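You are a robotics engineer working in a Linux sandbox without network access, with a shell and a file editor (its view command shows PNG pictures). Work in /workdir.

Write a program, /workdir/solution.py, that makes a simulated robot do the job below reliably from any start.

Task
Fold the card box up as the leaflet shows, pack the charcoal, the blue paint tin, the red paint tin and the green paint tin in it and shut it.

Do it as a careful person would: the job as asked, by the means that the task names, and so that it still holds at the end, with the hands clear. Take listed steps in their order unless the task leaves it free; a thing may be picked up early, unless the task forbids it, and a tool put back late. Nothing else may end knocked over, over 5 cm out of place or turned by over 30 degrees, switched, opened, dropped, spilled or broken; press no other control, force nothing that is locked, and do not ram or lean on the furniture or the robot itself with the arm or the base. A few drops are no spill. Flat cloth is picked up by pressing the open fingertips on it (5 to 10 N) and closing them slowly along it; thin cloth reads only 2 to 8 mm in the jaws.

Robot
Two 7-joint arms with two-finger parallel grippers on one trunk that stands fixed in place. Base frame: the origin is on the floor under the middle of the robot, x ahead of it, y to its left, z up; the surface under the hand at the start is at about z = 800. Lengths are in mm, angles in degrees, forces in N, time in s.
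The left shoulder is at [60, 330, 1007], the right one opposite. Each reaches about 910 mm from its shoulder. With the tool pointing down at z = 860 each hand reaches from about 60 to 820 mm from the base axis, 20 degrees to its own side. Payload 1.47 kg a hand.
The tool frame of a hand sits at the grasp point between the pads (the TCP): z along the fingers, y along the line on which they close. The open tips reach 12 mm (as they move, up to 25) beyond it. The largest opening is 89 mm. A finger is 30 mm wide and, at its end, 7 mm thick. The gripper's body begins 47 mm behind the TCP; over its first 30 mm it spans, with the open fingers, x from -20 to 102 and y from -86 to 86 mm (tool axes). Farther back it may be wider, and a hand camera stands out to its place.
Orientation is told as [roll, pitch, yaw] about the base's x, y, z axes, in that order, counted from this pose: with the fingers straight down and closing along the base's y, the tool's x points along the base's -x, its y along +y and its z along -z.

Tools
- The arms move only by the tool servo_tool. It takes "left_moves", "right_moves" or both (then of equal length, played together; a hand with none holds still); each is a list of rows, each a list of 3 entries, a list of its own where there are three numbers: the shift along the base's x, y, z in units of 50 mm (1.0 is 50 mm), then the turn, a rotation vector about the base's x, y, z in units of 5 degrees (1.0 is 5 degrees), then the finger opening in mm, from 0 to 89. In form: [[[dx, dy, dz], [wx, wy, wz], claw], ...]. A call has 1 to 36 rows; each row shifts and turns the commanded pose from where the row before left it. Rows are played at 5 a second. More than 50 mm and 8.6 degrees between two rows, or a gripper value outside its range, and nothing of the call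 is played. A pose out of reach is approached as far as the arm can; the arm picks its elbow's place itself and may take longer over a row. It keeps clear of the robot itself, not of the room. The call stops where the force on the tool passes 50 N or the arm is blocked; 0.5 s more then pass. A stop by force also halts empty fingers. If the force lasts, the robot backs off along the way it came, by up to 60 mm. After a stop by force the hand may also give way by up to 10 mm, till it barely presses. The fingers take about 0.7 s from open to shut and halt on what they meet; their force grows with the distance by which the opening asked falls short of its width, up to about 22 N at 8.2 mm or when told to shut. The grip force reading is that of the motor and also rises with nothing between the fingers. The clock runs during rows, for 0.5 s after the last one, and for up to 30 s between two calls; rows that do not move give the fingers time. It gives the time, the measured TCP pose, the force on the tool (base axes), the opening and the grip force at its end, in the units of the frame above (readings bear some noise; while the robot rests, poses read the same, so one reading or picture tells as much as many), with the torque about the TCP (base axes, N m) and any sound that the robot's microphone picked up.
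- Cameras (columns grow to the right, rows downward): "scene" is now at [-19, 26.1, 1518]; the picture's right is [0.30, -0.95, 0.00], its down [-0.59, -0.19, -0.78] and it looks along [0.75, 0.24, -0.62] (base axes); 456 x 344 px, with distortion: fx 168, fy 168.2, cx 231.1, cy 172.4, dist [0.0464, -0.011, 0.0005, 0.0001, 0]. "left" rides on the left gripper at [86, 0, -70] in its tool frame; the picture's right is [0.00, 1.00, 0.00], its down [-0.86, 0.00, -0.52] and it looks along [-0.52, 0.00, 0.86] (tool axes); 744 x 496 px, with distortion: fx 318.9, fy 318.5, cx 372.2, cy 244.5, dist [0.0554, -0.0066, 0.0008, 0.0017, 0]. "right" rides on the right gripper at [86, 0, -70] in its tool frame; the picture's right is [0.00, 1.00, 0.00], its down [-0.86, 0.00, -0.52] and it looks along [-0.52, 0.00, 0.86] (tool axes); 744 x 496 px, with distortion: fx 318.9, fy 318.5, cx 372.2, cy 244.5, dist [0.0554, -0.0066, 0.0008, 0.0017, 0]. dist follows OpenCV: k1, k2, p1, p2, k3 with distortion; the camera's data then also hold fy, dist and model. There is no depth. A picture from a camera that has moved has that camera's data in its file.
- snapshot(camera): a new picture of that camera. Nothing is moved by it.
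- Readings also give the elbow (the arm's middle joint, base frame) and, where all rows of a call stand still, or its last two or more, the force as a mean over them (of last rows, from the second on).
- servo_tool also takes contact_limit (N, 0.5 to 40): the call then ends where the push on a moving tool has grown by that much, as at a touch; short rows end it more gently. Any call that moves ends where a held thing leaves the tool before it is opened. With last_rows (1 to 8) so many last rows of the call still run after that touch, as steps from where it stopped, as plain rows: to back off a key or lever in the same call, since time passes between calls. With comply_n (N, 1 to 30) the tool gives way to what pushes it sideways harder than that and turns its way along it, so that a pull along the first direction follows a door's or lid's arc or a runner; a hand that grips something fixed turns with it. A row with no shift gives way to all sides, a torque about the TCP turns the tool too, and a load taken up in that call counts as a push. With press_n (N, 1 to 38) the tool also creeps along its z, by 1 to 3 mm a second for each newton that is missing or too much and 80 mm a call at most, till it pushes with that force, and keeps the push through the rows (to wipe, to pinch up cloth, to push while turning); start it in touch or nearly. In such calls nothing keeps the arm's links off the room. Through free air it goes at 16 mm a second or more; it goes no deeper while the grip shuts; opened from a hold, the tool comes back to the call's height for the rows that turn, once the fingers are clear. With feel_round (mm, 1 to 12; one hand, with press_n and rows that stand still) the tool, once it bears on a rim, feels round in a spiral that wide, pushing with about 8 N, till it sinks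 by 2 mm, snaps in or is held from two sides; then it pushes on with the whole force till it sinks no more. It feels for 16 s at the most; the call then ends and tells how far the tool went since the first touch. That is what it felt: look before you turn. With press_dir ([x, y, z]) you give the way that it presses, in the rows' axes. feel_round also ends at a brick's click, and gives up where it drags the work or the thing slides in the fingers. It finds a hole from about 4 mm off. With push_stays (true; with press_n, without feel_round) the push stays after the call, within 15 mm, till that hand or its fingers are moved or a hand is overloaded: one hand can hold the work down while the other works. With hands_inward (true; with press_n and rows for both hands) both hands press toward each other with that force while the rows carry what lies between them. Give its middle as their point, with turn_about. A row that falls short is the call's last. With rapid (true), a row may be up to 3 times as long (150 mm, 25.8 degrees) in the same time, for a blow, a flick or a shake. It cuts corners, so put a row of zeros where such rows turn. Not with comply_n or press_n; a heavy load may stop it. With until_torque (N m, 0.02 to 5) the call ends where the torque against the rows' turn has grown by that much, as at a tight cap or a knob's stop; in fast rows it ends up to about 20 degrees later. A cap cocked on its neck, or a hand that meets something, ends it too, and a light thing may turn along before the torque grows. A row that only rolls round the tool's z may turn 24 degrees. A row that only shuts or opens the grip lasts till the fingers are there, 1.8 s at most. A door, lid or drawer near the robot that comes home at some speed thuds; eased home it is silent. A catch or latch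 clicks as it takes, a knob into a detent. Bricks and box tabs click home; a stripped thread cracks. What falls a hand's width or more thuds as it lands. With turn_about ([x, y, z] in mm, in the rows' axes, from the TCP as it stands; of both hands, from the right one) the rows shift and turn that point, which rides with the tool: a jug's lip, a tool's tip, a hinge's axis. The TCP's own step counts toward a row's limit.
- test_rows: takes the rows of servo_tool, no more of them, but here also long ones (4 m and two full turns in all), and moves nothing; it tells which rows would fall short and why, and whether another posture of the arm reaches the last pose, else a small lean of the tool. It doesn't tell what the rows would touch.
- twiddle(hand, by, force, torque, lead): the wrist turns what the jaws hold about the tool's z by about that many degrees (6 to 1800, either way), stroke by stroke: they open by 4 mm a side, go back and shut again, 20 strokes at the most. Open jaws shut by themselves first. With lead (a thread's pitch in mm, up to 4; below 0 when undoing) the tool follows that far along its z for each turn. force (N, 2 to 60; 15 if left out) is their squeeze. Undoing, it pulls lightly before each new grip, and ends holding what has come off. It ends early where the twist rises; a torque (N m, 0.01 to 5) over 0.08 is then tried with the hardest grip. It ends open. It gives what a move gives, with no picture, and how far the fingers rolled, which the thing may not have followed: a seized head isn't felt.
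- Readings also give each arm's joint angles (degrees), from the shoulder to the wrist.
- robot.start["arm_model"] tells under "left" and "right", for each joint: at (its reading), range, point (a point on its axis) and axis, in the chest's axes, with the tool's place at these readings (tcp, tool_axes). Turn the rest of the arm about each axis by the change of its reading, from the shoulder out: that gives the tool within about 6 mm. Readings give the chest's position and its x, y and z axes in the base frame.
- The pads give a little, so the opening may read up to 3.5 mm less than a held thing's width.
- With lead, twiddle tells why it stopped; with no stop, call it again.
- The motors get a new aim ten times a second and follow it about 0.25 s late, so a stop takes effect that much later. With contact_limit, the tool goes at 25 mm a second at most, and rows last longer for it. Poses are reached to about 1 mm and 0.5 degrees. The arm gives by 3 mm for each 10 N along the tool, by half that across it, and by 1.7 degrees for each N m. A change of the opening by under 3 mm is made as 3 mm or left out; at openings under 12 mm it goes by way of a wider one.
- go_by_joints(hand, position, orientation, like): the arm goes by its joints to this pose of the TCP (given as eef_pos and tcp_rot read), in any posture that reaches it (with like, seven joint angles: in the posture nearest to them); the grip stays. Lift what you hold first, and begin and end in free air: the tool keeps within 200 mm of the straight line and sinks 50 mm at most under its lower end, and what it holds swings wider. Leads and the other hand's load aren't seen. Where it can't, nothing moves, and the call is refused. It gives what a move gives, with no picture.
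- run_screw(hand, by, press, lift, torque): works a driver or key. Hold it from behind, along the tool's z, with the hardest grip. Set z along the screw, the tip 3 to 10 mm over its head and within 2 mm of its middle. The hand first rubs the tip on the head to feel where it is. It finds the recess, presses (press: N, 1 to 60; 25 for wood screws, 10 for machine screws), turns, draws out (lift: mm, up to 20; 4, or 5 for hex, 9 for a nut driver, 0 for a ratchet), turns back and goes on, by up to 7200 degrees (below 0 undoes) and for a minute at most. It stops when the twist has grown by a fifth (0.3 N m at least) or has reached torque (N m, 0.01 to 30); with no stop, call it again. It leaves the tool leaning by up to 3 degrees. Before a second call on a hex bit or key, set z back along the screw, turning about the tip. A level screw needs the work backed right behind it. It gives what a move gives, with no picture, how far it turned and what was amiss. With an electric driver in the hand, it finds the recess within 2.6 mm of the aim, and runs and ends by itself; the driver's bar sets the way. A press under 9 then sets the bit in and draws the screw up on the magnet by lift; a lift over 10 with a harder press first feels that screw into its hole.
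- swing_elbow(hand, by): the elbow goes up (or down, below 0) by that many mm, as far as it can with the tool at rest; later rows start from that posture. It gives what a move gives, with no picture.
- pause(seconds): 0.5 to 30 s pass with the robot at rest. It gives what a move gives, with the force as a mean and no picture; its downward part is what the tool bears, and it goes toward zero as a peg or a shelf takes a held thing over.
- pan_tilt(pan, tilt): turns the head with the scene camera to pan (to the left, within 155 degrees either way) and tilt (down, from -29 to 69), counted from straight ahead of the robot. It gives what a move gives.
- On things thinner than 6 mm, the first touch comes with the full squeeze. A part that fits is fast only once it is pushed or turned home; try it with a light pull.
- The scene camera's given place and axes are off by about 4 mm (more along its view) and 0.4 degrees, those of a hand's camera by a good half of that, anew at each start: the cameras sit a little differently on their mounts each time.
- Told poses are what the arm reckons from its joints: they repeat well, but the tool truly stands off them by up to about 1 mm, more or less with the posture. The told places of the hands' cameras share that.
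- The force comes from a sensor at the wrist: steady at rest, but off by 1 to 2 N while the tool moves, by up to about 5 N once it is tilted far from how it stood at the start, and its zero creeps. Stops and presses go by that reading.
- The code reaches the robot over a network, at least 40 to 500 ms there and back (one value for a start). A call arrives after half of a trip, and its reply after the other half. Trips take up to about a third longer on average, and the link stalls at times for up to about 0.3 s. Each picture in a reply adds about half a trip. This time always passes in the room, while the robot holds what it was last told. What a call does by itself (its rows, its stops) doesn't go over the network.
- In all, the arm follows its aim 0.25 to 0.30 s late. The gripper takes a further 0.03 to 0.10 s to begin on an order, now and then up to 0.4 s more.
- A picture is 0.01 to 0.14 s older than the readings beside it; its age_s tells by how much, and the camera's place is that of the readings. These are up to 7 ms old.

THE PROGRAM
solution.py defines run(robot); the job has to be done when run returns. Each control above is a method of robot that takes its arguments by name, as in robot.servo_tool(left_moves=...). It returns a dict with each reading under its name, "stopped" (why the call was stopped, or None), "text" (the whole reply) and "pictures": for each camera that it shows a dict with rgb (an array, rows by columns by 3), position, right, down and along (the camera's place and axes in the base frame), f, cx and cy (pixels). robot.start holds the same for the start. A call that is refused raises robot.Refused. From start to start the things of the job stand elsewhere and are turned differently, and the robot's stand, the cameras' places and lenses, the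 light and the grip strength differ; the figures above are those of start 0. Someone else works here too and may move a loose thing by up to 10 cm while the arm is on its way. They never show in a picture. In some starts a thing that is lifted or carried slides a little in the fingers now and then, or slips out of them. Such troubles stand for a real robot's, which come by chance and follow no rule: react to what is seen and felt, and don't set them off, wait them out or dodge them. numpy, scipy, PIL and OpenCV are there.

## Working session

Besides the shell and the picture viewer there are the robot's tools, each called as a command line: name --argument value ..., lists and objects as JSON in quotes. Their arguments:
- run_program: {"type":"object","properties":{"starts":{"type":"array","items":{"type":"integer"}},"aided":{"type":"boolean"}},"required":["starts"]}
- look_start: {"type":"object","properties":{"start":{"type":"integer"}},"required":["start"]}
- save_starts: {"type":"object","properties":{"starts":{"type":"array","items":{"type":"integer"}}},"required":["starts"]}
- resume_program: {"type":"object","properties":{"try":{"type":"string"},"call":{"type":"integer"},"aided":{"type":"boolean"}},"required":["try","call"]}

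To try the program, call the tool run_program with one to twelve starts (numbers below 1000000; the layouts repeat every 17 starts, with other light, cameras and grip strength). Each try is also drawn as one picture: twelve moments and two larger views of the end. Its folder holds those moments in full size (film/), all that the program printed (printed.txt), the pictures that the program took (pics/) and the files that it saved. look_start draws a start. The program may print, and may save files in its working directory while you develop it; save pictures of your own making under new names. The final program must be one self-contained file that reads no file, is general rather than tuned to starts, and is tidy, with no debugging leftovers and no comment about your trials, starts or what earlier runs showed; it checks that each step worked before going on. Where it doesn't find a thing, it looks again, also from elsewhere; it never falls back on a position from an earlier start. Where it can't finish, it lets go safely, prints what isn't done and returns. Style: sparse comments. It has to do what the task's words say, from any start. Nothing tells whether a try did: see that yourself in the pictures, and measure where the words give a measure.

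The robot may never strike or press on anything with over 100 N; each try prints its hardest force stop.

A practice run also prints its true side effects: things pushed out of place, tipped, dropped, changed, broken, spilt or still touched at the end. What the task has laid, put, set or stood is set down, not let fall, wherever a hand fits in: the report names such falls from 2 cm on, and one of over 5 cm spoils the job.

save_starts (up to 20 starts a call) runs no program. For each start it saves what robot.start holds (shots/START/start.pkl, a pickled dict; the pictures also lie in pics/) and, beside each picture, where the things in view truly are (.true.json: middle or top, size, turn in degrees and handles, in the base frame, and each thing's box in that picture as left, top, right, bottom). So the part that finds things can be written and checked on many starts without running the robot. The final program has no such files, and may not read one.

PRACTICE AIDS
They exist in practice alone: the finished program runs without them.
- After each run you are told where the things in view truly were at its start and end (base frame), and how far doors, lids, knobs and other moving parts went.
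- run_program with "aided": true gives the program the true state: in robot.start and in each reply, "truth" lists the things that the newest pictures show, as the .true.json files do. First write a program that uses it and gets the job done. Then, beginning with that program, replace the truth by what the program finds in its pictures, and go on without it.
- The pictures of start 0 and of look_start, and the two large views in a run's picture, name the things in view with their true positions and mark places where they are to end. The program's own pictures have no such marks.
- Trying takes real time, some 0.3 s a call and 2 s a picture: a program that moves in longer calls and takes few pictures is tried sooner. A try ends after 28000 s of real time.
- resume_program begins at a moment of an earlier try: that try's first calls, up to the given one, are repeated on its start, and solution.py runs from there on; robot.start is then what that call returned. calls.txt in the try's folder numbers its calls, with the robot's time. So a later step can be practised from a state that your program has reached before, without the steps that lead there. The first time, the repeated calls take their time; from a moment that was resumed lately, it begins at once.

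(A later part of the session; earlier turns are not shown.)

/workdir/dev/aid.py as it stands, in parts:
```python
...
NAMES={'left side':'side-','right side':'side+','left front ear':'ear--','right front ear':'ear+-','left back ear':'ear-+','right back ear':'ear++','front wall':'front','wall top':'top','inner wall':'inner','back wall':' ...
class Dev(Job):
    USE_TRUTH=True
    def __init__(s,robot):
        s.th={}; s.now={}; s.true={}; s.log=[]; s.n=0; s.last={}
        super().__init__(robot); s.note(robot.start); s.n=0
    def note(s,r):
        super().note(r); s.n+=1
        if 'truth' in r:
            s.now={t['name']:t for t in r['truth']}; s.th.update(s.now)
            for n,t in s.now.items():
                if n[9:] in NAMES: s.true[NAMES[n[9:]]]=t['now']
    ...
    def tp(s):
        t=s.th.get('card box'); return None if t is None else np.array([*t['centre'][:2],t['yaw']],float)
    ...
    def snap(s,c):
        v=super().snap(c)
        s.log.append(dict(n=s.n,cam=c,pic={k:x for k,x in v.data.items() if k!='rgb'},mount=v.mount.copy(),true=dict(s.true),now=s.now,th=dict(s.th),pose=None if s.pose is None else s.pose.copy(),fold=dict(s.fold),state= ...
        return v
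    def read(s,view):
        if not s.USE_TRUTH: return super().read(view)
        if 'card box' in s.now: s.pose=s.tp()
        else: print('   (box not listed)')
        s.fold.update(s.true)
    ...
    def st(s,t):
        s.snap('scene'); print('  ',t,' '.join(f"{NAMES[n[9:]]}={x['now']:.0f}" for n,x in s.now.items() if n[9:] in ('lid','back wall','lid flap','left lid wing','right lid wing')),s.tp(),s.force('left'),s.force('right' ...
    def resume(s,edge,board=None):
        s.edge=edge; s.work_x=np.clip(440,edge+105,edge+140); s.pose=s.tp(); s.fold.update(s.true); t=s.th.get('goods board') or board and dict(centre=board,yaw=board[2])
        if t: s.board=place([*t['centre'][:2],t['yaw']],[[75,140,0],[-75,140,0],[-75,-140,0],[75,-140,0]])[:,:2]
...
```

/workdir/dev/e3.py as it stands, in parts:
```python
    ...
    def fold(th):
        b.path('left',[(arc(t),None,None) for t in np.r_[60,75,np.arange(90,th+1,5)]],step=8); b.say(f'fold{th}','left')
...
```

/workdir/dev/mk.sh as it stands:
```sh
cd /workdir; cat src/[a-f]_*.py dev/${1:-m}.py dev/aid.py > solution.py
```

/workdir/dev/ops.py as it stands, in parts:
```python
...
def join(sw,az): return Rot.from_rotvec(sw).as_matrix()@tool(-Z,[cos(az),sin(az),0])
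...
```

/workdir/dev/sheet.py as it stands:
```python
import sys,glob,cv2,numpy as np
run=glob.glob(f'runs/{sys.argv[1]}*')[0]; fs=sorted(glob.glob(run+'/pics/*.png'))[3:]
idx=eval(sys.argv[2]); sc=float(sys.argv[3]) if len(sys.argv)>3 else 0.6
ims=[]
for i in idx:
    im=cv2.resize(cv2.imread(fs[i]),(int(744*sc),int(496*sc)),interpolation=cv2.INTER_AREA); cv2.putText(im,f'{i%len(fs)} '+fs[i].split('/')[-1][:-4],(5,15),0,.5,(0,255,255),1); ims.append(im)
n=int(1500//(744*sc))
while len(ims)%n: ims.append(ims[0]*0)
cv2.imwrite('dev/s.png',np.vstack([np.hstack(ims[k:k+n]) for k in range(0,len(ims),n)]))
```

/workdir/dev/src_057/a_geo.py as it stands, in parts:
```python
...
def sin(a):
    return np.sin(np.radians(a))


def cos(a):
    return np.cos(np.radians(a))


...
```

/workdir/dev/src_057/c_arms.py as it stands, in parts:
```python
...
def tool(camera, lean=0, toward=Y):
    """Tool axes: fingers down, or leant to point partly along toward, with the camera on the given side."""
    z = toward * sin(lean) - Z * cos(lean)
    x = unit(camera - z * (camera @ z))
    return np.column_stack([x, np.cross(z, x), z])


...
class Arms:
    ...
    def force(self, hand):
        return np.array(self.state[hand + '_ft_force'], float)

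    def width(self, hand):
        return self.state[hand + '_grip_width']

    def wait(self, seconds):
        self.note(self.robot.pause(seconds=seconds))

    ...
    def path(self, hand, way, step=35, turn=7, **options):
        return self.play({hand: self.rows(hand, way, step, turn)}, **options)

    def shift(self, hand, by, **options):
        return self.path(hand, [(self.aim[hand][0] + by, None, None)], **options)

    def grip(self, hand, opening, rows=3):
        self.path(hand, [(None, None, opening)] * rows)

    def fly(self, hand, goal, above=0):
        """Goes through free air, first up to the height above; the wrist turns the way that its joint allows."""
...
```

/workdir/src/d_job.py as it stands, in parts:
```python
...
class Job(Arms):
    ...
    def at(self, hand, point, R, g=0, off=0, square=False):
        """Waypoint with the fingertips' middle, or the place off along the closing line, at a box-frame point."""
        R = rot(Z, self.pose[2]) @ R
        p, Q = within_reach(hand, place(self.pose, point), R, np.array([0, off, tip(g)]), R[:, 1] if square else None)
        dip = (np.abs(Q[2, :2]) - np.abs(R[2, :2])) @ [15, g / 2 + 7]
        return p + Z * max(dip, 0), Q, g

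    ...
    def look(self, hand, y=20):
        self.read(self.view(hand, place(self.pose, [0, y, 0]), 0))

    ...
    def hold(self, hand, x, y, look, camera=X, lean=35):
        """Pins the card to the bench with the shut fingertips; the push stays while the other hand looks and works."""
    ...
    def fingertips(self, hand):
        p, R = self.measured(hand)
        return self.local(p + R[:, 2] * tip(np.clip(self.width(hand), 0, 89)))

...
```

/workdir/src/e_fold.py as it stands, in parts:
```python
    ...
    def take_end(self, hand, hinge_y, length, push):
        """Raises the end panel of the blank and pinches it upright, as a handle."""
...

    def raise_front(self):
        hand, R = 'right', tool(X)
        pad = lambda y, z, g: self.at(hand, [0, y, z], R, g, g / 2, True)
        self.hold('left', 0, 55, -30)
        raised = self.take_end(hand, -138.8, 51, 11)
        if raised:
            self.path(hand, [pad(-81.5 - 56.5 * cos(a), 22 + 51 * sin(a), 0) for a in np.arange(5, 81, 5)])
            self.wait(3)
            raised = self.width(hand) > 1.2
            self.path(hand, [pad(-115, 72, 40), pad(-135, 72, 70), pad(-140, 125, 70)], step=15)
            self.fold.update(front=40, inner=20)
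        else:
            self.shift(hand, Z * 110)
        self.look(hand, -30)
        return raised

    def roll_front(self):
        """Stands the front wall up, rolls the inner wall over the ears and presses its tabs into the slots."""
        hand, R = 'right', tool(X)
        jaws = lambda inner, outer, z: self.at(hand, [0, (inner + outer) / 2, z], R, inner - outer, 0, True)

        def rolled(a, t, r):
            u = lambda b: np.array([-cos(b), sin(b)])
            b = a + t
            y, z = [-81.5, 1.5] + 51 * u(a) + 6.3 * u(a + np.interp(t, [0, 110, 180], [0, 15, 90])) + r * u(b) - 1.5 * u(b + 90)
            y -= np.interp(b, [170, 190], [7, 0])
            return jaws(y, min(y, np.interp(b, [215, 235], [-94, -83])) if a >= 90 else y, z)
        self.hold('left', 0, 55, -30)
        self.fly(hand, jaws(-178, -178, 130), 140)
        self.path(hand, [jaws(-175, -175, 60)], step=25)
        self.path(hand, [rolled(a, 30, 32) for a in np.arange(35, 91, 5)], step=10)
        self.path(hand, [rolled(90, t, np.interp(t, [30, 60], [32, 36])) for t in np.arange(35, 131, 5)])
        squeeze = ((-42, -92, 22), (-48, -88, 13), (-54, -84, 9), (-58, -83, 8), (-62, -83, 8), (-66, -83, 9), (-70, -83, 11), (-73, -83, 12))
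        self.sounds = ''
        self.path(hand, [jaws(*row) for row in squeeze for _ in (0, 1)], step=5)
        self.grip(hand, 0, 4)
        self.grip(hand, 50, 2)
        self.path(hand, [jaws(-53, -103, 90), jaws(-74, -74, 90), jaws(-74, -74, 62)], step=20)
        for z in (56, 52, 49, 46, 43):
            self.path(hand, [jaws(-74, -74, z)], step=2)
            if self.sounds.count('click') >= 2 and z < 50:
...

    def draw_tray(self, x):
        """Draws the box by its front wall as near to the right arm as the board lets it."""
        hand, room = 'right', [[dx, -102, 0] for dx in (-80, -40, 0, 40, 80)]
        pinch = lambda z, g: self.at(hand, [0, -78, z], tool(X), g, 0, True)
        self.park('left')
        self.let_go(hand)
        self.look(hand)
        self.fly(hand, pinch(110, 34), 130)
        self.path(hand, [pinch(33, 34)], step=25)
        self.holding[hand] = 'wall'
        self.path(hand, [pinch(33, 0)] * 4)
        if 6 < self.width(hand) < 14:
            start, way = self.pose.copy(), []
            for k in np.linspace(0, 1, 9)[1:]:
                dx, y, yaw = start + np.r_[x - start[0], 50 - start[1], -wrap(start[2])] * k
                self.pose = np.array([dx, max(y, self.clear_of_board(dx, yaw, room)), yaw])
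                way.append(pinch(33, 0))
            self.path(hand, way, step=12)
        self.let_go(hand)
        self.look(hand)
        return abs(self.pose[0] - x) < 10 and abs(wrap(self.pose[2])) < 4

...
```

resume_program --try "059_start3" --call 206 --aided true

```text
start 3: the program ran to its end; ended at 529 s after 45 calls; force stops 0; side effects: paint parcel is still touched; picture: runs/062_start3/film.png
truly, at the start (base frame, mm): card box middle [604.0, 293.0, 801.0], turned 170.0 degrees; charcoal middle [566.0, -135.0, 819.0], turned -86.0 degrees; card box inside top [604.0, 292.0, 803.0], turned 170.0 degrees; blue paint tin middle [766.0, -97.0, 819.0], turned -99.0 degrees; red paint tin middle [704.0, -168.0, 819.0], turned -84.0 degrees; green paint tin middle [642.0, -99.0, 819.0], turned -69.0 degrees; card box right lid wing middle [462.0, 103.0, 801.0], turned to 0.0 degrees (shut 90.0, open 0.0); card box right back ear middle [471.0, 209.0, 801.0], turned to 0.0 degrees (shut 90.0, open 0.0); card box lid flap middle [551.0, -9.0, 801.0], turned to 0.0 degrees (shut 90.0, open 0.0); card box right side middle [489.0, 314.0, 801.0], turned to -0.0 degrees (shut 90.0, open 0.0); card box lid middle [568.0, 87.0, 801.0], turned to 0.0 degrees (shut 90.0, open 0.0); card box back wall middle [586.0, 188.0, 801.0], turned to -0.0 degrees (shut 90.0, open 0.0); goods board middle [666.0, -134.0, 804.0], turned -89.0 degrees
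truly, at the end (base frame, mm): card box middle [575.0, 168.0, 801.0], turned 1.0 degrees; charcoal middle [566.0, -135.0, 819.0], turned -86.0 degrees; card box inside top [575.0, 170.0, 803.0], turned 1.0 degrees; red paint tin middle [704.0, -168.0, 819.0], turned -84.0 degrees; green paint tin middle [642.0, -99.0, 819.0], turned -69.0 degrees; card box back wall middle [574.0, 276.0, 802.0], turned to 0.3 degrees (shut 90.0, open 0.0); card box right back ear middle [638.0, 248.0, 827.0], turned to 87.6 degrees (shut 90.0, open 0.0); card box left back ear middle [512.0, 247.0, 827.0], turned to 88.2 degrees (shut 90.0, open 0.0); card box wall top middle [576.0, 90.0, 853.0], turned to 88.4 degrees (shut 90.0, open 0.0); card box inner wall middle [576.0, 94.0, 828.0], turned to 90.8 degrees (shut 90.0, open 0.0); card box front wall middle [576.0, 86.0, 827.0], turned to 89.4 degrees (shut 90.0, open 0.0); card box right side middle [667.0, 169.0, 827.0], turned to 89.2 degrees (shut 90.0, open 0.0); card box right front ear middle [639.0, 90.0, 827.0], turned to 89.6 degrees (shut 90.0, open 0.0); card box left front ear middle [514.0, 89.0, 827.0], turned to 89.6 degrees (shut 90.0, open 0.0); card box left side middle [484.0, 167.0, 827.0], turned to 90.1 degrees (shut 90.0, open 0.0); card box lid middle [573.0, 378.0, 802.0], turned to -0.4 degrees (shut 90.0, open 0.0)
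truly, parts that move: card box right lid wing turns from 90 (shut) to 0 (open) degrees: 0 at the start, 0 to 0.1 on the way, 0.1 at the end; card box right back ear turns from 90 (shut) to 0 (open) degrees: 0 at the start, -30.2 to 148.4 on the way, 87.6 at the end; card box lid flap turns from 90 (shut) to 0 (open) degrees: 0 at the start, 0 to 0 on the way, 0 at the end; card box right side turns from 90 (shut) to 0 (open) degrees: -0 at the start, -0 to 147.4 on the way, 89.2 at the end; card box lid turns from 90 (shut) to 0 (open) degrees: 0 at the start, -0.6 to 0 on the way, -0.4 at the end; card box back wall turns from 90 (shut) to 0 (open) degrees: -0 at the start, -0 to 1 on the way, 0.3 at the end; card box right front ear turns from 90 (shut) to 0 (open) degrees: -0 at the start, -30.3 to 148.9 on the way, 89.6 at the end; card box front wall turns from 90 (shut) to 0 (open) degrees: -0 at the start, -0.1 to 90.5 on the way, 89.4 at the end
```

```bash
cd /workdir; cat runs/062_start3/trace.txt; python3 dev/sheet.py 062_start3 "[-9]" 1.0; ls runs/062_start3/pics | grep right | tail -4
```

```text
   down front=41 top=29 inner=5 ear--=87 ear+-=88 [   1.  -175.1   59.7] 0.0 [-0.8  0.1  0. ] 21.6
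   up front=77 top=45 inner=10 ear--=88 ear+-=88 [  0.8 -84.1  86.2] 20.8 [ 0.5 -0.5  1.1] 0.1
   80 front=86 top=64 inner=15 ear--=89 ear+-=89 [  0.6 -71.6  66.6] 41.6 [-0.3  0.2  3.7] 0.1
   130 front=90 top=98 inner=20 ear--=90 ear+-=93 [  0.7 -69.   37.9] 42.4 [-0.1  0.4  5.5] 1.4
   (-42, -92, 22) front=90 top=98 inner=35 ear--=90 ear+-=92 [  0.6 -66.1  22.3] 48.1 [-0.7  1.3  3.7] 1.0
   (-48, -88, 13) front=90 top=98 inner=46 ear--=90 ear+-=91 [  0.4 -66.5  12.9] 39.9 [-1.   1.4  3.4] 1.5
   (-54, -84, 9) front=90 top=98 inner=55 ear--=90 ear+-=90 [  0.9 -67.8   9.6] 31.3 [-1.2  0.4  4. ] 1.7
   (-58, -83, 8) front=90 top=97 inner=61 ear--=90 ear+-=90 [  0.8 -69.9   8.1] 27.3 [-0.2  0.1  4.1] 5.4
   (-62, -83, 8) front=89 top=96 inner=64 ear--=90 ear+-=90 [  0.8 -70.9   8. ] 26.0 [1.1 1.7 2.8] 11.7
   (-66, -83, 9) front=89 top=86 inner=78 ear--=90 ear+-=90 [  0.6 -72.7   8.2] 22.5 [2.3 3.9 0.9] 13.6
   (-70, -83, 11) front=89 top=77 inner=92 ear--=90 ear+-=90 [  0.5 -75.    8.5] 18.1 [2.9 4.4 0. ] 13.8
   (-73, -83, 12) front=89 top=71 inner=103 ear--=90 ear+-=90 [  0.6 -76.6   8.8] 14.1 [ 2.5  3.7 -1. ] 13.2
   pinch front=90 top=70 inner=110 ear--=90 ear+-=90 [  0.4 -79.1   9. ] 9.2 [-2.1 -1.8 -1. ] 21.3
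   open front=90 top=77 inner=102 ear--=90 ear+-=90 [  0.5 -79.1  10.6] 49.6 [-0.5 -0.1  0.2] 0.1
   over front=90 top=78 inner=101 ear--=90 ear+-=90 [  0.3 -73.6  61.3] 0.0 [-0.3 -0.1 -0.2] 20.7
   56 front=90 top=80 inner=100 ear--=90 ear+-=90 [  1.  -74.2  55.9] 0.0 [-0.2  0.5  1.7] 21.1
   !! 36 heard: click, click
   52 front=90 top=81 inner=98 ear--=90 ear+-=90 [  0.9 -73.8  55.5] 0.0 [-3.4 -0.8  7.2] 20.6
   49 front=90 top=81 inner=98 ear--=90 ear+-=90 [  0.6 -73.5  55.2] 0.0 [-4.5 -1.8 10. ] 20.4
   46 front=90 top=83 inner=96 ear--=90 ear+-=90 [  0.5 -73.3  54.8] 0.0 [-3.4 -1.3 13. ] 20.9
   43 front=90 top=88 inner=91 ear--=90 ear+-=90 [  0.5 -73.1  54.2] 0.0 [-5.3 -2.5 16.8] 20.9
   end front=89 top=88 inner=91 ear--=90 ear+-=90 [  1.1 -74.7 101.4] 0.0 [-0.4  0.  -0.2] 20.3
247_right.json
247_right.png
276_right.json
276_right.png
```

```bash
cd /workdir; cat > dev/t1.py <<'EOF'
TRACE=[]
def sf(s,t):
    s.snap('scene'); print('  ',t,' '.join(f"{k}={s.true[k]:.0f}" for k in ('front','top','inner')),s.fingertips('right'),round(s.width('right'),1),s.force('right'),np.round(s.state['right_torque'],2)*10,round(s.state['right_gripper_force'],1))
def main(s):
    s.snap('scene'); s.resume(270); s.holding['left']=(0,55); self=s
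    hand, R = 'right', tool(X, 45, X)
    jaws = lambda inner, outer, z: self.at(hand, [25, (inner + outer) / 2, z + 10.6], R, inner - outer, 0, True)
    def rolled(a, t, r):
        u = lambda b: np.array([-cos(b), sin(b)])
        b = a + t
        y, z = [-81.5, 1.5] + 51 * u(a) + 6.3 * u(a + np.interp(t, [0, 110, 180], [0, 15, 60])) + r * u(b) - 1.5 * u(b + 90)
        y -= np.interp(b, [170, 190], [7, 0])
        return jaws(y, min(y, np.interp(b, [205, 225], [-94, -83])) if a >= 90 else y, z)
    self.fly(hand, jaws(-178, -178, 130), 140)
    self.path(hand, [jaws(-175, -175, 60)], step=25); sf(s,'down')
    self.path(hand, [rolled(a, 30, 32) for a in np.arange(35, 91, 5)], step=10); sf(s,'up')
    self.path(hand, [rolled(90, t, np.interp(t, [30, 60], [32, 36])) for t in np.arange(35, 121, 5)]); sf(s,120)
    for T in range(125,170,15):
        self.path(hand, [rolled(90, t, np.interp(t, [130,160], [36, 40])) for t in np.arange(T, T+11, 5)]); sf(s,T+10)
    for z in (14,11,8,5,2,-1):
        self.path(hand,[jaws(-67,-83,z)],step=2); sf(s,z)
        if s.force(hand)[2]>18: break
    s.snap('right')
    self.path(hand,[jaws(-71,-83,z)]*2,step=2); sf(s,'71')
    self.path(hand,[jaws(-78.5,-78.5,z)]*4,step=2); sf(s,'pinch')
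    self.wait(2); sf(s,'wait')
    self.grip(hand, 30, 2); sf(s,'open')
    self.shift(hand,Z*80); sf(s,'end')
EOF
sh dev/mk.sh t1
```

```text
(no output)
```

resume_program --try "059_start6" --call 152 --aided true

```text
start 6: the program ran to its end; ended at 387 s after 37 calls; force stops 0; side effects: paint parcel is still touched; picture: runs/063_start6/film.png
truly, at the start (base frame, mm): card box middle [486.0, 112.0, 801.0], turned 13.0 degrees; charcoal middle [415.0, -265.0, 819.0], turned -107.0 degrees; card box inside top [485.0, 113.0, 803.0], turned 13.0 degrees; blue paint tin middle [615.0, -300.0, 819.0], turned -120.0 degrees; red paint tin middle [533.0, -345.0, 819.0], turned -105.0 degrees; green paint tin middle [499.0, -258.0, 819.0], turned -90.0 degrees; card box left front ear middle [396.0, -20.0, 801.0], turned to -0.0 degrees (shut 90.0, open 0.0); card box left side middle [371.0, 85.0, 801.0], turned to 0.0 degrees (shut 90.0, open 0.0); card box front wall middle [510.0, 7.0, 801.0], turned to -0.0 degrees (shut 90.0, open 0.0); card box wall top middle [516.0, -21.0, 801.0], turned to -0.0 degrees (shut 90.0, open 0.0); card box inner wall middle [523.0, -49.0, 801.0], turned to -0.0 degrees (shut 90.0, open 0.0); card box left back ear middle [347.0, 189.0, 801.0], turned to 0.0 degrees (shut 90.0, open 0.0); card box back wall middle [461.0, 216.0, 801.0], turned to -0.0 degrees (shut 90.0, open 0.0); card box right front ear middle [624.0, 34.0, 801.0], turned to -0.0 degrees (shut 90.0, open 0.0); card box right side middle [600.0, 138.0, 801.0], turned to 0.0 degrees (shut 90.0, open 0.0); card box left lid wing middle [333.0, 294.0, 801.0], turned to 0.0 degrees (shut 90.0, open 0.0)
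truly, at the end (base frame, mm): card box middle [415.0, 163.0, 801.0], turned -3.0 degrees; charcoal middle [415.0, -265.0, 819.0], turned -107.0 degrees; card box inside top [415.0, 165.0, 803.0], turned -3.0 degrees; card box back wall middle [421.0, 270.0, 802.0], turned to 0.0 degrees (shut 90.0, open 0.0); card box inner wall middle [410.0, 73.0, 859.0], turned to 72.1 degrees (shut 90.0, open 0.0); card box left back ear middle [356.0, 246.0, 828.0], turned to 88.0 degrees (shut 90.0, open 0.0); card box right back ear middle [483.0, 239.0, 828.0], turned to 88.0 degrees (shut 90.0, open 0.0); card box wall top middle [408.0, 50.0, 845.0], turned to 31.3 degrees (shut 90.0, open 0.0); card box front wall middle [409.0, 66.0, 822.0], turned to 52.2 degrees (shut 90.0, open 0.0); card box right front ear middle [473.0, 79.0, 828.0], turned to 86.0 degrees (shut 90.0, open 0.0); card box left front ear middle [348.0, 87.0, 828.0], turned to 86.8 degrees (shut 90.0, open 0.0); card box left side middle [323.0, 168.0, 827.0], turned to 88.7 degrees (shut 90.0, open 0.0); card box right side middle [507.0, 158.0, 827.0], turned to 87.9 degrees (shut 90.0, open 0.0); card box lid middle [427.0, 372.0, 802.0], turned to -0.0 degrees (shut 90.0, open 0.0); card box left lid wing middle [320.0, 381.0, 802.0], turned to 0.1 degrees (shut 90.0, open 0.0); card box right lid wing middle [533.0, 369.0, 802.0], turned to 0.0 degrees (shut 90.0, open 0.0)
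truly, parts that move: card box left front ear turns from 90 (shut) to 0 (open) degrees: -0 at the start, -0 to 90.4 on the way, 86.8 at the end; card box left side turns from 90 (shut) to 0 (open) degrees: 0 at the start, 0 to 88.7 on the way, 88.7 at the end; card box front wall turns from 90 (shut) to 0 (open) degrees: -0 at the start, -0 to 90.6 on the way, 52.2 at the end; card box wall top turns from 90 (shut) to 0 (open) degrees: -0 at the start, -0 to 58.8 on the way, 31.3 at the end; card box inner wall turns from 90 (shut) to 0 (open) degrees: -0 at the start, -0 to 126.3 on the way, 72.1 at the end; card box left back ear turns from 90 (shut) to 0 (open) degrees: 0 at the start, 0 to 88 on the way, 88 at the end; card box back wall turns from 90 (shut) to 0 (open) degrees: -0 at the start, -0 to -0 on the way, 0 at the end; card box right front ear turns from 90 (shut) to 0 (open) degrees: -0 at the start, -0 to 90.5 on the way, 86 at the end
   STOPPED: stopped in row 3 (right hand): the held thing left the tool; the commanded pose is now the measure
```

```bash
cd /workdir; cat runs/063_start6/trace.txt
```

```text
   down front=43 top=6 inner=31 [  25.5 -174.7   71.1] 0.0 [-1.1  0.7  0.1] [-0.5 -1.1 -0.7] 21.2
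   up front=82 top=9 inner=40 [ 24.7 -83.   98.2] 20.8 [-1.8 -0.7  0.1] [-0.2 -1.8 -0.3] 0.1
   120 front=90 top=18 inner=99 [ 25.7 -68.8  54.8] 44.0 [-1.  -0.4  3.8] [ 0.6 -2.  -0.3] 0.0
   135 front=90 top=17 inner=114 [ 25.3 -68.1  47. ] 31.2 [-2.9 -3.7  6.1] [-0.8 -2.1 -0.7] 1.8
   STOPPED: stopped in row 3 (right hand): the held thing left the tool; the commanded pose is now the measured 
   150 front=90 top=17 inner=126 [ 26.  -70.8  40.9] 26.0 [-0.1  1.3 -0.1] [ 0.5 -2.2 -1.1] 4.7
   165 front=90 top=28 inner=126 [ 25.8 -73.2  37.8] 21.2 [-4.8 -5.7 14.6] [-0.8 -2.8 -1.9] 10.4
   14 front=90 top=40 inner=124 [ 26.6 -75.   32.5] 17.6 [-2.5 -4.5 12.7] [-0.6 -2.8 -1.3] 7.5
   11 front=90 top=43 inner=124 [ 26.6 -75.   27.7] 16.8 [-2.2 -3.7 10.4] [-0.6 -2.5 -0.7] 6.3
   8 front=90 top=44 inner=123 [ 27.1 -75.2  23.6] 17.6 [-1.2 -2.2  7.4] [-0.6 -2.2 -0.5] 3.9
   5 front=90 top=45 inner=123 [ 26.6 -74.9  21.6] 17.6 [-1.6 -2.8  9.9] [-0.9 -0.2 -0.7] 4.0
   2 front=90 top=45 inner=123 [ 26.7 -75.1  20.3] 17.6 [-2.4 -4.7 14.4] [-1.3  2.5 -0.6] 4.8
   -1 front=90 top=46 inner=122 [ 26.4 -74.6  19.9] 17.6 [-3.8 -6.9 19.9] [-1.8  4.8 -0.2] 4.9
   71 front=90 top=50 inner=122 [ 26.3 -76.4  19.4] 14.8 [-2.6 -4.6 18.4] [-3.8  4.7 -4.6] 9.8
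   pinch front=91 top=58 inner=122 [ 26.3 -79.   18.8] 9.2 [-4.3 -6.9 20. ] [-5.3  4.7 -4. ] 27.2
   wait front=90 top=59 inner=121 [ 26.3 -79.   18.6] 9.2 [-4.  -6.8 19.6] [-5.1  4.5 -3.8] 27.4
   open front=90 top=49 inner=115 [ 25.7 -78.2  19.5] 30.4 [-1.9  0.   2.8] [ 0.7 -0.3  0.6] 0.9
   end front=52 top=31 inner=72 [ 25.6 -78.1  89.4] 30.0 [-1.4  0.4 -0.4] [-0.2 -1.9 -0.4] 0.0
```

```bash
cd /workdir; python3 - <<'EOF'
import re
p='src/e_fold.py'; s=open(p).read()
a=s.index("    def raise_front(self):"); b=s.index("    def draw_tray")
s=s[:a]+'''    def raise_front(self):
        """Raises the front wall by its end, then creases the narrow wall top with the pads as a splint on the fold beside it."""
        hand, R = 'right', tool(X)
        pad = lambda y, z, g: self.at(hand, [0, y, z], R, g, g / 2, True)
        self.hold('left', 0, 55, -30)
        raised = self.take_end(hand, -138.8, 51, 11)
        if raised:
            self.path(hand, [pad(-81.5 - 56.5 * cos(a), 22 + 54 * sin(a), 0) for a in np.arange(5, 86, 5)])
            self.st('up')
            self.path(hand, [pad(-86, 76, 14), pad(-86, 53.5, 14), pad(-86, 53.5, 0)] + [(None, None, 0)] * 2, step=12)
            self.st('splint')
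            raised = self.width(hand) > 1.2
            arc = [pad(-81.5 - 51 * cos(a), 3.5 + 51 * sin(a), 0) for a in np.arange(5, 81, 5)]
            self.path(hand, arc[::-1])
            self.wait(2)
            self.st('down')
            self.path(hand, arc)
            self.wait(3)
            self.st('up')
            self.path(hand, [pad(-115, 60, 40), pad(-135, 72, 70), pad(-140, 125, 70)], step=15)
            self.fold.update(front=40, top=20, inner=10)
        else:
            self.shift(hand, Z * 110)
        self.look(hand, -30)
        return raised

    def roll_front(self):
        """Stands the front wall up, rolls the inner wall over the ears and presses its tabs into the slots."""
        hand, R = 'right', tool(X)
        jaws = lambda inner, outer, z: self.at(hand, [0, (inner + outer) / 2, z], R, inner - outer, 0, True)

        def rolled(a, t, r):
            u = lambda b: np.array([-cos(b), sin(b)])
            b = a + t
            y, z = [-81.5, 1.5] + 51 * u(a) + 6.3 * u(a + t / 2) + r * u(b) - 1.5 * u(b + 90)
            y -= np.interp(b, [170, 190], [7, 0])
            return jaws(y, min(y, np.interp(b, [195, 220], [-94, -84])) if a >= 90 else y, z)
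        self.hold('left', 0, 55, -30)
        self.fly(hand, jaws(-178, -178, 130), 140)
        self.path(hand, [jaws(-175, -175, 60)], step=25)
        self.path(hand, [rolled(a, 30, 32) for a in np.arange(35, 91, 5)], step=10)
        self.st('upright')
        self.path(hand, [rolled(90, t, np.interp(t, [30, 60], [32, 35])) for t in np.arange(35, 131, 5)])
        self.st('130')
        squeeze = ((-50, 22), (-53, 13), (-57, 9), (-62, 8), (-66, 9), (-70, 11), (-73, 12))
        self.sounds = ''
        self.path(hand, [jaws(y, -83, z) for y, z in squeeze for _ in (0, 1)], step=5)
        self.st('squeezed')
        self.grip(hand, 0, 4)
        self.st('pinched')
        self.grip(hand, 50, 2)
        self.st('open')
        self.path(hand, [jaws(-53, -103, 90), jaws(-74, -74, 90), jaws(-74, -74, 62)], step=20)
        for z in (56, 52, 49, 46, 43):
            self.path(hand, [jaws(-74, -74, z)], step=2)
            if self.sounds.count('click') >= 2 and z < 50:
                break
        latched = self.sounds.count('click') >= 2
        if latched:
            self.fold.update({'front': 90, 'top': 81, 'inner': 98, 'side+': 90, 'side-': 90, 'ear+-': 90, 'ear--': 90})
        self.look(hand, -30)
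        return latched

'''+s[b:]
open(p,'w').write(s)
p='dev/aid.py'; s=open(p).read()
s=s.replace("""if n[9:] in ('lid','back wall','lid flap','left lid wing','right lid wing')),s.tp(),s.force('left'),s.force('right'))""","""if NAMES.get(n[9:]) in s.SHOW),s.tp(),s.force('left'),s.force('right'),s.fingertips('right'),round(s.width('right'),1))""").replace("    USE_TRUTH=True\n","    USE_TRUTH=True; SHOW=('lid','back','flap','wing-','wing+','front','top','inner')\n")
open(p,'w').write(s)
EOF
cat > dev/t1.py <<'EOF'
TRACE=['raise_front','roll_front']
def main(s):
    s.snap('scene'); s.resume(270); s.holding['left']=(0,55); s.SHOW=('front','top','inner')
    s.raise_front(); s.roll_front()
EOF
sh dev/mk.sh t1
```

```text
(no output)
```

resume_program --try "059_start6" --call 136 --aided true

```text
start 6: the program ran to its end; ended at 396 s after 44 calls; force stops 0; side effects: paint parcel is still touched; picture: runs/064_start6/film.png
truly, at the start (base frame, mm): card box middle [486.0, 112.0, 801.0], turned 13.0 degrees; charcoal middle [415.0, -265.0, 819.0], turned -107.0 degrees; card box inside top [485.0, 113.0, 803.0], turned 13.0 degrees; blue paint tin middle [615.0, -300.0, 819.0], turned -120.0 degrees; red paint tin middle [533.0, -345.0, 819.0], turned -105.0 degrees; green paint tin middle [499.0, -258.0, 819.0], turned -90.0 degrees; card box left front ear middle [396.0, -20.0, 801.0], turned to -0.0 degrees (shut 90.0, open 0.0); card box left side middle [371.0, 85.0, 801.0], turned to 0.0 degrees (shut 90.0, open 0.0); card box front wall middle [510.0, 7.0, 801.0], turned to -0.0 degrees (shut 90.0, open 0.0); card box wall top middle [516.0, -21.0, 801.0], turned to -0.0 degrees (shut 90.0, open 0.0); card box inner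 wall middle [523.0, -49.0, 801.0], turned to -0.0 degrees (shut 90.0, open 0.0); card box left back ear middle [347.0, 189.0, 801.0], turned to 0.0 degrees (shut 90.0, open 0.0); card box back wall middle [461.0, 216.0, 801.0], turned to -0.0 degrees (shut 90.0, open 0.0); card box right front ear middle [624.0, 34.0, 801.0], turned to -0.0 degrees (shut 90.0, open 0.0); card box right side middle [600.0, 138.0, 801.0], turned to 0.0 degrees (shut 90.0, open 0.0); card box left lid wing middle [333.0, 294.0, 801.0], turned to 0.0 degrees (shut 90.0, open 0.0)
truly, at the end (base frame, mm): card box middle [416.0, 165.0, 801.0], turned -3.0 degrees; charcoal middle [415.0, -265.0, 819.0], turned -107.0 degrees; card box inside top [416.0, 167.0, 803.0], turned -3.0 degrees; blue paint tin middle [615.0, -300.0, 819.0], turned -120.0 degrees; red paint tin middle [533.0, -345.0, 819.0], turned -105.0 degrees; green paint tin middle [499.0, -258.0, 819.0], turned -90.0 degrees; card box back wall middle [421.0, 272.0, 802.0], turned to 0.0 degrees (shut 90.0, open 0.0); card box left back ear middle [357.0, 248.0, 827.0], turned to 87.9 degrees (shut 90.0, open 0.0); card box right back ear middle [484.0, 241.0, 828.0], turned to 87.9 degrees (shut 90.0, open 0.0); card box left side middle [324.0, 170.0, 827.0], turned to 90.3 degrees (shut 90.0, open 0.0); card box right side middle [508.0, 160.0, 827.0], turned to 88.2 degrees (shut 90.0, open 0.0); card box lid middle [427.0, 374.0, 802.0], turned to -0.0 degrees (shut 90.0, open 0.0); card box left front ear middle [350.0, 89.0, 827.0], turned to 87.5 degrees (shut 90.0, open 0.0); card box right front ear middle [474.0, 82.0, 828.0], turned to 86.0 degrees (shut 90.0, open 0.0); card box inner wall middle [411.0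, 72.0, 861.0], turned to 70.4 degrees (shut 90.0, open 0.0); card box front wall middle [411.0, 67.0, 821.0], turned to 50.8 degrees (shut 90.0, open 0.0)
truly, parts that move: card box left front ear turns from 90 (shut) to 0 (open) degrees: -0 at the start, -62.7 to 146.7 on the way, 87.5 at the end; card box left side turns from 90 (shut) to 0 (open) degrees: 0 at the start, 0 to 156 on the way, 90.3 at the end; card box front wall turns from 90 (shut) to 0 (open) degrees: -0 at the start, -0.1 to 90.6 on the way, 50.8 at the end; card box wall top turns from 90 (shut) to 0 (open) degrees: -0 at the start, -0.1 to 57.8 on the way, 32.2 at the end; card box inner wall turns from 90 (shut) to 0 (open) degrees: -0 at the start, -0 to 123.7 on the way, 70.4 at the end; card box left back ear turns from 90 (shut) to 0 (open) degrees: 0 at the start, -62.6 to 148.9 on the way, 87.9 at the end; card box back wall turns from 90 (shut) to 0 (open) degrees: -0 at the start, -0 to -0 on the way, 0 at the end; card box right front ear turns from 90 (shut) to 0 (open) degrees: -0 at the start, -35.1 to 145.9 on the way, 86 at the end
 44  396s roll_front  FALSE [416. 165.  -3.] err [0. 0. 0.] side-=90 side+=88 front=51 inner=70 top=32
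```

```bash
cd /workdir; cat runs/064_start6/trace.txt
```

```text
   up inner=3 top=3 front=85 [415. 163.  -3.] [-0.6  0.7 31.8] [-0.5 -3.7  4.6] [  2.  -87.9  78.3] 3.2
   splint inner=38 top=14 front=70 [415. 163.  -3.] [ 0.9  0.8 30.4] [ -8.8 -10.2  31.5] [  1.3 -84.8  71.6] 17.6
   down inner=90 top=2 front=-0 [415. 166.  -3.] [ 0.   5.7 30.6] [ -6.7 -16.9  23.6] [   2.5 -136.8   18. ] 3.6
   up inner=7 top=3 front=80 [416. 167.  -3.] [-0.1  6.  31.4] [-2.1 -5.9 18.8] [  3.5 -89.   65.4] 3.2
 24  367s raise_front  [416. 166.  -3.] err [0. 0. 0.] ear-+=88 ear++=88 side-=88 side+=86 ear--=87 ear+-=86 front=40 inner=27 top=6
   upright inner=48 top=10 front=78 [416. 166.  -3.] [ 0.   4.4 31.5] [-1.7 -0.7  1.2] [  0.7 -82.5  87.2] 21.6
   130 top=17 inner=109 front=90 [416. 166.  -3.] [ 0.3  4.1 31.2] [-1.2 -3.4  6. ] [  0.6 -65.7  36.5] 36.8
   squeezed inner=124 front=90 top=50 [416. 166.  -3.] [ 0.   3.9 31.5] [ 1.5 -0.6  1.9] [  1.9 -77.6  12.4] 13.2
   pinched inner=122 front=91 top=58 [416. 166.  -3.] [ 0.3  4.  31.1] [-0.2 -4.2  4.2] [  2.1 -79.5  12.4] 9.2
   open front=88 inner=108 top=43 [416. 165.  -3.] [ 0.2  3.7 31.2] [-2.3  1.6  1.1] [  1.5 -79.2  14.9] 50.0
 44  396s roll_front  FALSE [416. 165.  -3.] err [0. 0. 0.] side-=90 side+=88 front=51 inner=70 top=32
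```

```bash
cd /workdir; python3 - <<'EOF'
p='src/e_fold.py'; s=open(p).read()
s=s.replace("""            self.path(hand, [pad(-86, 76, 14), pad(-86, 53.5, 14), pad(-86, 53.5, 0)] + [(None, None, 0)] * 2, step=12)
""","""            self.path(hand, [pad(-86, 77, 14)] * 4)
            self.st('opened')
            self.path(hand, [pad(-84.5, 53.5, 14)], step=6)
            self.st('lower')
            self.path(hand, [pad(-84.5, 53.5, 0)] * 3)
""")
open(p,'w').write(s)
EOF
sh dev/mk.sh t1
```

```text
(no output)
```

resume_program --try "059_start6" --call 136 --aided true

```text
start 6: the program ran to its end; ended at 397 s after 49 calls; force stops 0; side effects: paint parcel is still touched; picture: runs/065_start6/film.png
truly, at the start (base frame, mm): card box middle [486.0, 112.0, 801.0], turned 13.0 degrees; charcoal middle [415.0, -265.0, 819.0], turned -107.0 degrees; card box inside top [485.0, 113.0, 803.0], turned 13.0 degrees; blue paint tin middle [615.0, -300.0, 819.0], turned -120.0 degrees; red paint tin middle [533.0, -345.0, 819.0], turned -105.0 degrees; green paint tin middle [499.0, -258.0, 819.0], turned -90.0 degrees; card box left front ear middle [396.0, -20.0, 801.0], turned to -0.0 degrees (shut 90.0, open 0.0); card box left side middle [371.0, 85.0, 801.0], turned to 0.0 degrees (shut 90.0, open 0.0); card box front wall middle [510.0, 7.0, 801.0], turned to -0.0 degrees (shut 90.0, open 0.0); card box wall top middle [516.0, -21.0, 801.0], turned to -0.0 degrees (shut 90.0, open 0.0); card box inner wall middle [523.0, -49.0, 801.0], turned to -0.0 degrees (shut 90.0, open 0.0); card box left back ear middle [347.0, 189.0, 801.0], turned to 0.0 degrees (shut 90.0, open 0.0); card box back wall middle [461.0, 216.0, 801.0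], turned to -0.0 degrees (shut 90.0, open 0.0); card box right front ear middle [624.0, 34.0, 801.0], turned to -0.0 degrees (shut 90.0, open 0.0); card box right side middle [600.0, 138.0, 801.0], turned to 0.0 degrees (shut 90.0, open 0.0); card box left lid wing middle [333.0, 294.0, 801.0], turned to 0.0 degrees (shut 90.0, open 0.0)
truly, at the end (base frame, mm): card box middle [416.0, 164.0, 801.0], turned -3.0 degrees; charcoal middle [415.0, -265.0, 819.0], turned -107.0 degrees; card box inside top [416.0, 166.0, 803.0], turned -3.0 degrees; blue paint tin middle [615.0, -300.0, 819.0], turned -120.0 degrees; red paint tin middle [533.0, -345.0, 819.0], turned -105.0 degrees; green paint tin middle [499.0, -258.0, 819.0], turned -90.0 degrees; card box back wall middle [422.0, 272.0, 802.0], turned to 0.0 degrees (shut 90.0, open 0.0); card box left back ear middle [357.0, 247.0, 828.0], turned to 88.0 degrees (shut 90.0, open 0.0); card box right back ear middle [485.0, 240.0, 829.0], turned to 88.0 degrees (shut 90.0, open 0.0); card box left side middle [324.0, 169.0, 827.0], turned to 88.6 degrees (shut 90.0, open 0.0); card box right side middle [510.0, 160.0, 827.0], turned to 86.0 degrees (shut 90.0, open 0.0); card box lid middle [427.0, 373.0, 802.0], turned to -0.0 degrees (shut 90.0, open 0.0); card box left front ear middle [350.0, 88.0, 828.0], turned to 86.7 degrees (shut 90.0, open 0.0); card box right front ear middle [477.0, 81.0, 829.0], turned to 85.9 degrees (shut 90.0, open 0.0); card box front wall middle [411.0, 59.0, 811.0], turned to 21.6 degrees (shut 90.0, open 0.0); card box left lid wing middle [320.0, 382.0, 802.0], turned to 0.1 degrees (shut 90.0, open 0.0)
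truly, parts that move: card box left front ear turns from 90 (shut) to 0 (open) degrees: -0 at the start, -0 to 89.2 on the way, 86.7 at the end; card box left side turns from 90 (shut) to 0 (open) degrees: 0 at the start, 0 to 88.8 on the way, 88.6 at the end; card box front wall turns from 90 (shut) to 0 (open) degrees: -0 at the start, -0.1 to 84.9 on the way, 21.6 at the end; card box wall top turns from 90 (shut) to 0 (open) degrees: -0 at the start, -0 to 19.2 on the way, 8.4 at the end; card box inner wall turns from 90 (shut) to 0 (open) degrees: -0 at the start, -0 to 93 on the way, 50.9 at the end; card box left back ear turns from 90 (shut) to 0 (open) degrees: 0 at the start, 0 to 88 on the way, 88 at the end; card box back wall turns from 90 (shut) to 0 (open) degrees: -0 at the start, -0 to -0 on the way, 0 at the end; card box right front ear turns from 90 (shut) to 0 (open) degrees: -0 at the start, -0 to 89 on the way, 85.9 at the end
 49  397s roll_front  FALSE [416. 164.  -3.] err [0. 0. 0.]
```

```bash
cd /workdir; cat runs/$(ls runs | tail -1)/trace.txt
```

```text
   up inner=3 top=3 front=85 [415. 163.  -3.] [-0.7  0.7 32.6] [-0.4 -3.5  3.1] [  1.4 -88.2  76.7] 3.2
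   opened inner=28 top=9 front=78 [415. 163.  -3.] [-0.6  0.7 31.8] [-2.1 -1.3  0.5] [ -0.1 -79.4  76.8] 14.4
   lower inner=30 top=11 front=81 [415. 163.  -3.] [ 0.6  0.6 30.8] [-8.5 -5.1 30.9] [  0.8 -72.5  75.1] 18.0
   splint inner=38 top=16 front=70 [415. 163.  -3.] [ 0.8  0.7 30.4] [-10.9 -10.   31.6] [  0.4 -83.1  72.1] 18.0
   down inner=93 top=3 front=-0 [416. 164.  -3.] [ 0.4  2.8 30.6] [ -9.5 -16.4  26.2] [   2.1 -136.4   20.5] 5.2
   up inner=42 top=13 front=58 [416. 166.  -3.] [ 1.   6.4 30. ] [ -8.  -19.3  29.1] [  3.4 -96.5  68.5] 13.2
 29  370s raise_front  [416. 166.  -3.] err [0. 0. 0.] ear-+=88 ear++=88 side-=89 side+=86 ear--=87 ear+-=86 front=23 inner=51 top=9
   upright inner=51 top=8 front=23 [416. 166.  -3.] [ 0.4  4.3 31.4] [-0.9  0.1  0.2] [ -0.4 -82.3  87.2] 22.0
   130 front=23 inner=51 top=8 [416. 165.  -3.] [ 0.6  3.6 31.3] [-0.8  0.   0.2] [  0.4 -64.9  33.8] 36.4
   squeezed front=23 top=8 inner=51 [416. 165.  -3.] [ 0.5  3.4 31. ] [-0.8  0.   0.3] [  0.  -76.9  11.9] 10.4
   pinched front=23 top=8 inner=51 [416. 165.  -3.] [ 0.7  3.3 31.3] [-0.9 -0.2  0.3] [ -0.4 -77.   12.6] 0.0
   open front=22 top=8 inner=51 [416. 165.  -3.] [ 0.7  2.8 31.3] [-0.8 -0.2  0.4] [  0.2 -77.1  13.7] 50.0
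 49  397s roll_front  FALSE [416. 164.  -3.] err [0. 0. 0.] 
```

```bash
cd /workdir; python3 - <<'EOF'
p='src/e_fold.py'; s=open(p).read()
s=s.replace("""            self.path(hand, [pad(-86, 77, 14)] * 4)
            self.st('opened')
            self.path(hand, [pad(-84.5, 53.5, 14)], step=6)
            self.st('lower')
            self.path(hand, [pad(-84.5, 53.5, 0)] * 3)
""","""            self.path(hand, [pad(-88, 77, 30)] * 2 + [pad(-112, 68, 50)], step=10)
            self.st('opened')
            self.path(hand, [pad(-112, 46, 50), pad(-98, 52, 46), pad(-85, 53.5, 40)], step=8)
            self.st('lower')
            self.path(hand, [pad(-85, 53.5, g) for g in (30, 20, 10, 0, 0, 0)])
""")
open(p,'w').write(s)
EOF
sh dev/mk.sh t1
```

```text
(no output)
```

resume_program --try "059_start6" --call 136 --aided true

```text
start 6: the program ran to its end; ended at 401 s after 49 calls; force stops 0; side effects: paint parcel is still touched; picture: runs/066_start6/film.png
truly, at the start (base frame, mm): card box middle [486.0, 112.0, 801.0], turned 13.0 degrees; charcoal middle [415.0, -265.0, 819.0], turned -107.0 degrees; card box inside top [485.0, 113.0, 803.0], turned 13.0 degrees; blue paint tin middle [615.0, -300.0, 819.0], turned -120.0 degrees; red paint tin middle [533.0, -345.0, 819.0], turned -105.0 degrees; green paint tin middle [499.0, -258.0, 819.0], turned -90.0 degrees; card box left front ear middle [396.0, -20.0, 801.0], turned to -0.0 degrees (shut 90.0, open 0.0); card box left side middle [371.0, 85.0, 801.0], turned to 0.0 degrees (shut 90.0, open 0.0); card box front wall middle [510.0, 7.0, 801.0], turned to -0.0 degrees (shut 90.0, open 0.0); card box wall top middle [516.0, -21.0, 801.0], turned to -0.0 degrees (shut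 90.0, open 0.0); card box inner wall middle [523.0, -49.0, 801.0], turned to -0.0 degrees (shut 90.0, open 0.0); card box left back ear middle [347.0, 189.0, 801.0], turned to 0.0 degrees (shut 90.0, open 0.0); card box back wall middle [461.0, 216.0, 801.0], turned to -0.0 degrees (shut 90.0, open 0.0); card box right front ear middle [624.0, 34.0, 801.0], turned to -0.0 degrees (shut 90.0, open 0.0); card box right side middle [600.0, 138.0, 801.0], turned to 0.0 degrees (shut 90.0, open 0.0); card box left lid wing middle [333.0, 294.0, 801.0], turned to 0.0 degrees (shut 90.0, open 0.0)
truly, at the end (base frame, mm): card box middle [415.0, 163.0, 801.0], turned -3.0 degrees; charcoal middle [415.0, -265.0, 819.0], turned -107.0 degrees; card box inside top [415.0, 165.0, 803.0], turned -3.0 degrees; blue paint tin middle [615.0, -300.0, 819.0], turned -120.0 degrees; red paint tin middle [533.0, -345.0, 819.0], turned -105.0 degrees; green paint tin middle [499.0, -258.0, 819.0], turned -90.0 degrees; card box back wall middle [421.0, 270.0, 802.0], turned to 0.3 degrees (shut 90.0, open 0.0); card box left back ear middle [357.0, 246.0, 827.0], turned to 87.9 degrees (shut 90.0, open 0.0); card box right back ear middle [483.0, 238.0, 828.0], turned to 88.0 degrees (shut 90.0, open 0.0); card box left side middle [323.0, 168.0, 827.0], turned to 90.3 degrees (shut 90.0, open 0.0); card box right side middle [507.0, 158.0, 827.0], turned to 88.2 degrees (shut 90.0, open 0.0); card box lid middle [427.0, 372.0, 802.0], turned to -0.4 degrees (shut 90.0, open 0.0); card box left front ear middle [348.0, 87.0, 827.0], turned to 87.5 degrees (shut 90.0, open 0.0); card box right front ear middle [473.0, 79.0, 828.0], turned to 86.0 degrees (shut 90.0, open 0.0); card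 box inner wall middle [409.0, 72.0, 860.0], turned to 60.1 degrees (shut 90.0, open 0.0); card box front wall middle [409.0, 65.0, 821.0], turned to 50.9 degrees (shut 90.0, open 0.0)
truly, parts that move: card box left front ear turns from 90 (shut) to 0 (open) degrees: -0 at the start, -0 to 97.3 on the way, 87.5 at the end; card box left side turns from 90 (shut) to 0 (open) degrees: 0 at the start, 0 to 90.3 on the way, 90.3 at the end; card box front wall turns from 90 (shut) to 0 (open) degrees: -0 at the start, -0 to 90.4 on the way, 50.9 at the end; card box wall top turns from 90 (shut) to 0 (open) degrees: -0 at the start, -0 to 69.7 on the way, 45.9 at the end; card box inner wall turns from 90 (shut) to 0 (open) degrees: -0 at the start, -0 to 110.3 on the way, 60.1 at the end; card box left back ear turns from 90 (shut) to 0 (open) degrees: 0 at the start, 0 to 88 on the way, 87.9 at the end; card box back wall turns from 90 (shut) to 0 (open) degrees: -0 at the start, -0 to 0.3 on the way, 0.3 at the end; card box right front ear turns from 90 (shut) to 0 (open) degrees: -0 at the start, -0 to 97.3 on the way, 86 at the end
   STOPPED: stopped in row 20 (right hand): the held thing left the tool; the commanded pose is now the measur 49  401s roll_front  FALSE [415. 163.  -3.] err [0. 0. 0.] side-=90 side+=88 front=51 inner=60 top=46
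```

```bash
cd /workdir; cat runs/$(ls runs | tail -1)/trace.txt
```

```text
   up inner=3 top=2 front=86 [414. 163.  -3.] [-0.7  0.5 32. ] [-0.4 -3.8  4.7] [  1.8 -87.5  78.2] 3.2
   opened inner=32 top=8 front=58 [414. 163.  -3.] [-0.9  0.7 32. ] [-0.7 -0.7  0.7] [  0.4 -87.3  67.7] 50.4
   lower inner=28 top=7 front=89 [414. 163.  -3.] [-1.1  0.8 32.5] [-0.2 -2.3  0.4] [  0.  -65.3  53.4] 40.8
   splint inner=0 top=2 front=88 [414. 163.  -3.] [-0.7  0.7 32. ] [ 0.3 -1.8  0.2] [  0.2 -85.3  53.2] 3.2
   down inner=20 top=64 front=8 [415. 163.  -3.] [-0.5  1.  31.6] [-2.8 -6.1  6.6] [  -0.2 -135.1    9.8] 4.4
   up inner=1 top=11 front=79 [415. 163.  -3.] [-0.4  1.1 31.8] [-0.4 -3.2  0.8] [  0.2 -92.8  52.9] 3.2
 29  372s raise_front  [415. 163.  -3.] err [0. 0. 0.] ear-+=88 ear++=88 side-=88 side+=85 ear--=87 ear+-=86 front=38 inner=15 top=24
   upright inner=30 top=38 front=70 [415. 163.  -3.] [-0.6  0.1 31.9] [-1.3 -0.6  0.8] [ -0.4 -82.2  87.2] 22.0
   STOPPED: stopped in row 20 (right hand): the held thing left the tool; the commanded pose is now the measured
   130 top=61 inner=64 front=90 [415. 163.  -3.] [-0.4  0.5 31.6] [-1.2 -0.9  3.8] [ -0.9 -65.6  37.1] 36.4
   squeezed inner=109 front=90 top=70 [415. 163.  -3.] [-0.7  0.4 32.1] [ 1.7 -1.1  1.5] [  1.9 -78.6   9.9] 10.8
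   pinched inner=110 front=90 top=70 [415. 163.  -3.] [-0.8  0.5 32.4] [ 2.1 -1.2  0.4] [  1.4 -79.1  10. ] 9.2
   open front=87 inner=89 top=62 [415. 163.  -3.] [-0.6  0.1 32. ] [-2.   1.9  0.1] [  0.5 -77.   12.9] 50.4
 49  401s roll_front  FALSE [415. 163.  -3.] err [0. 0. 0.] side-=90 side+=88 front=51 inner=60 top=46
```

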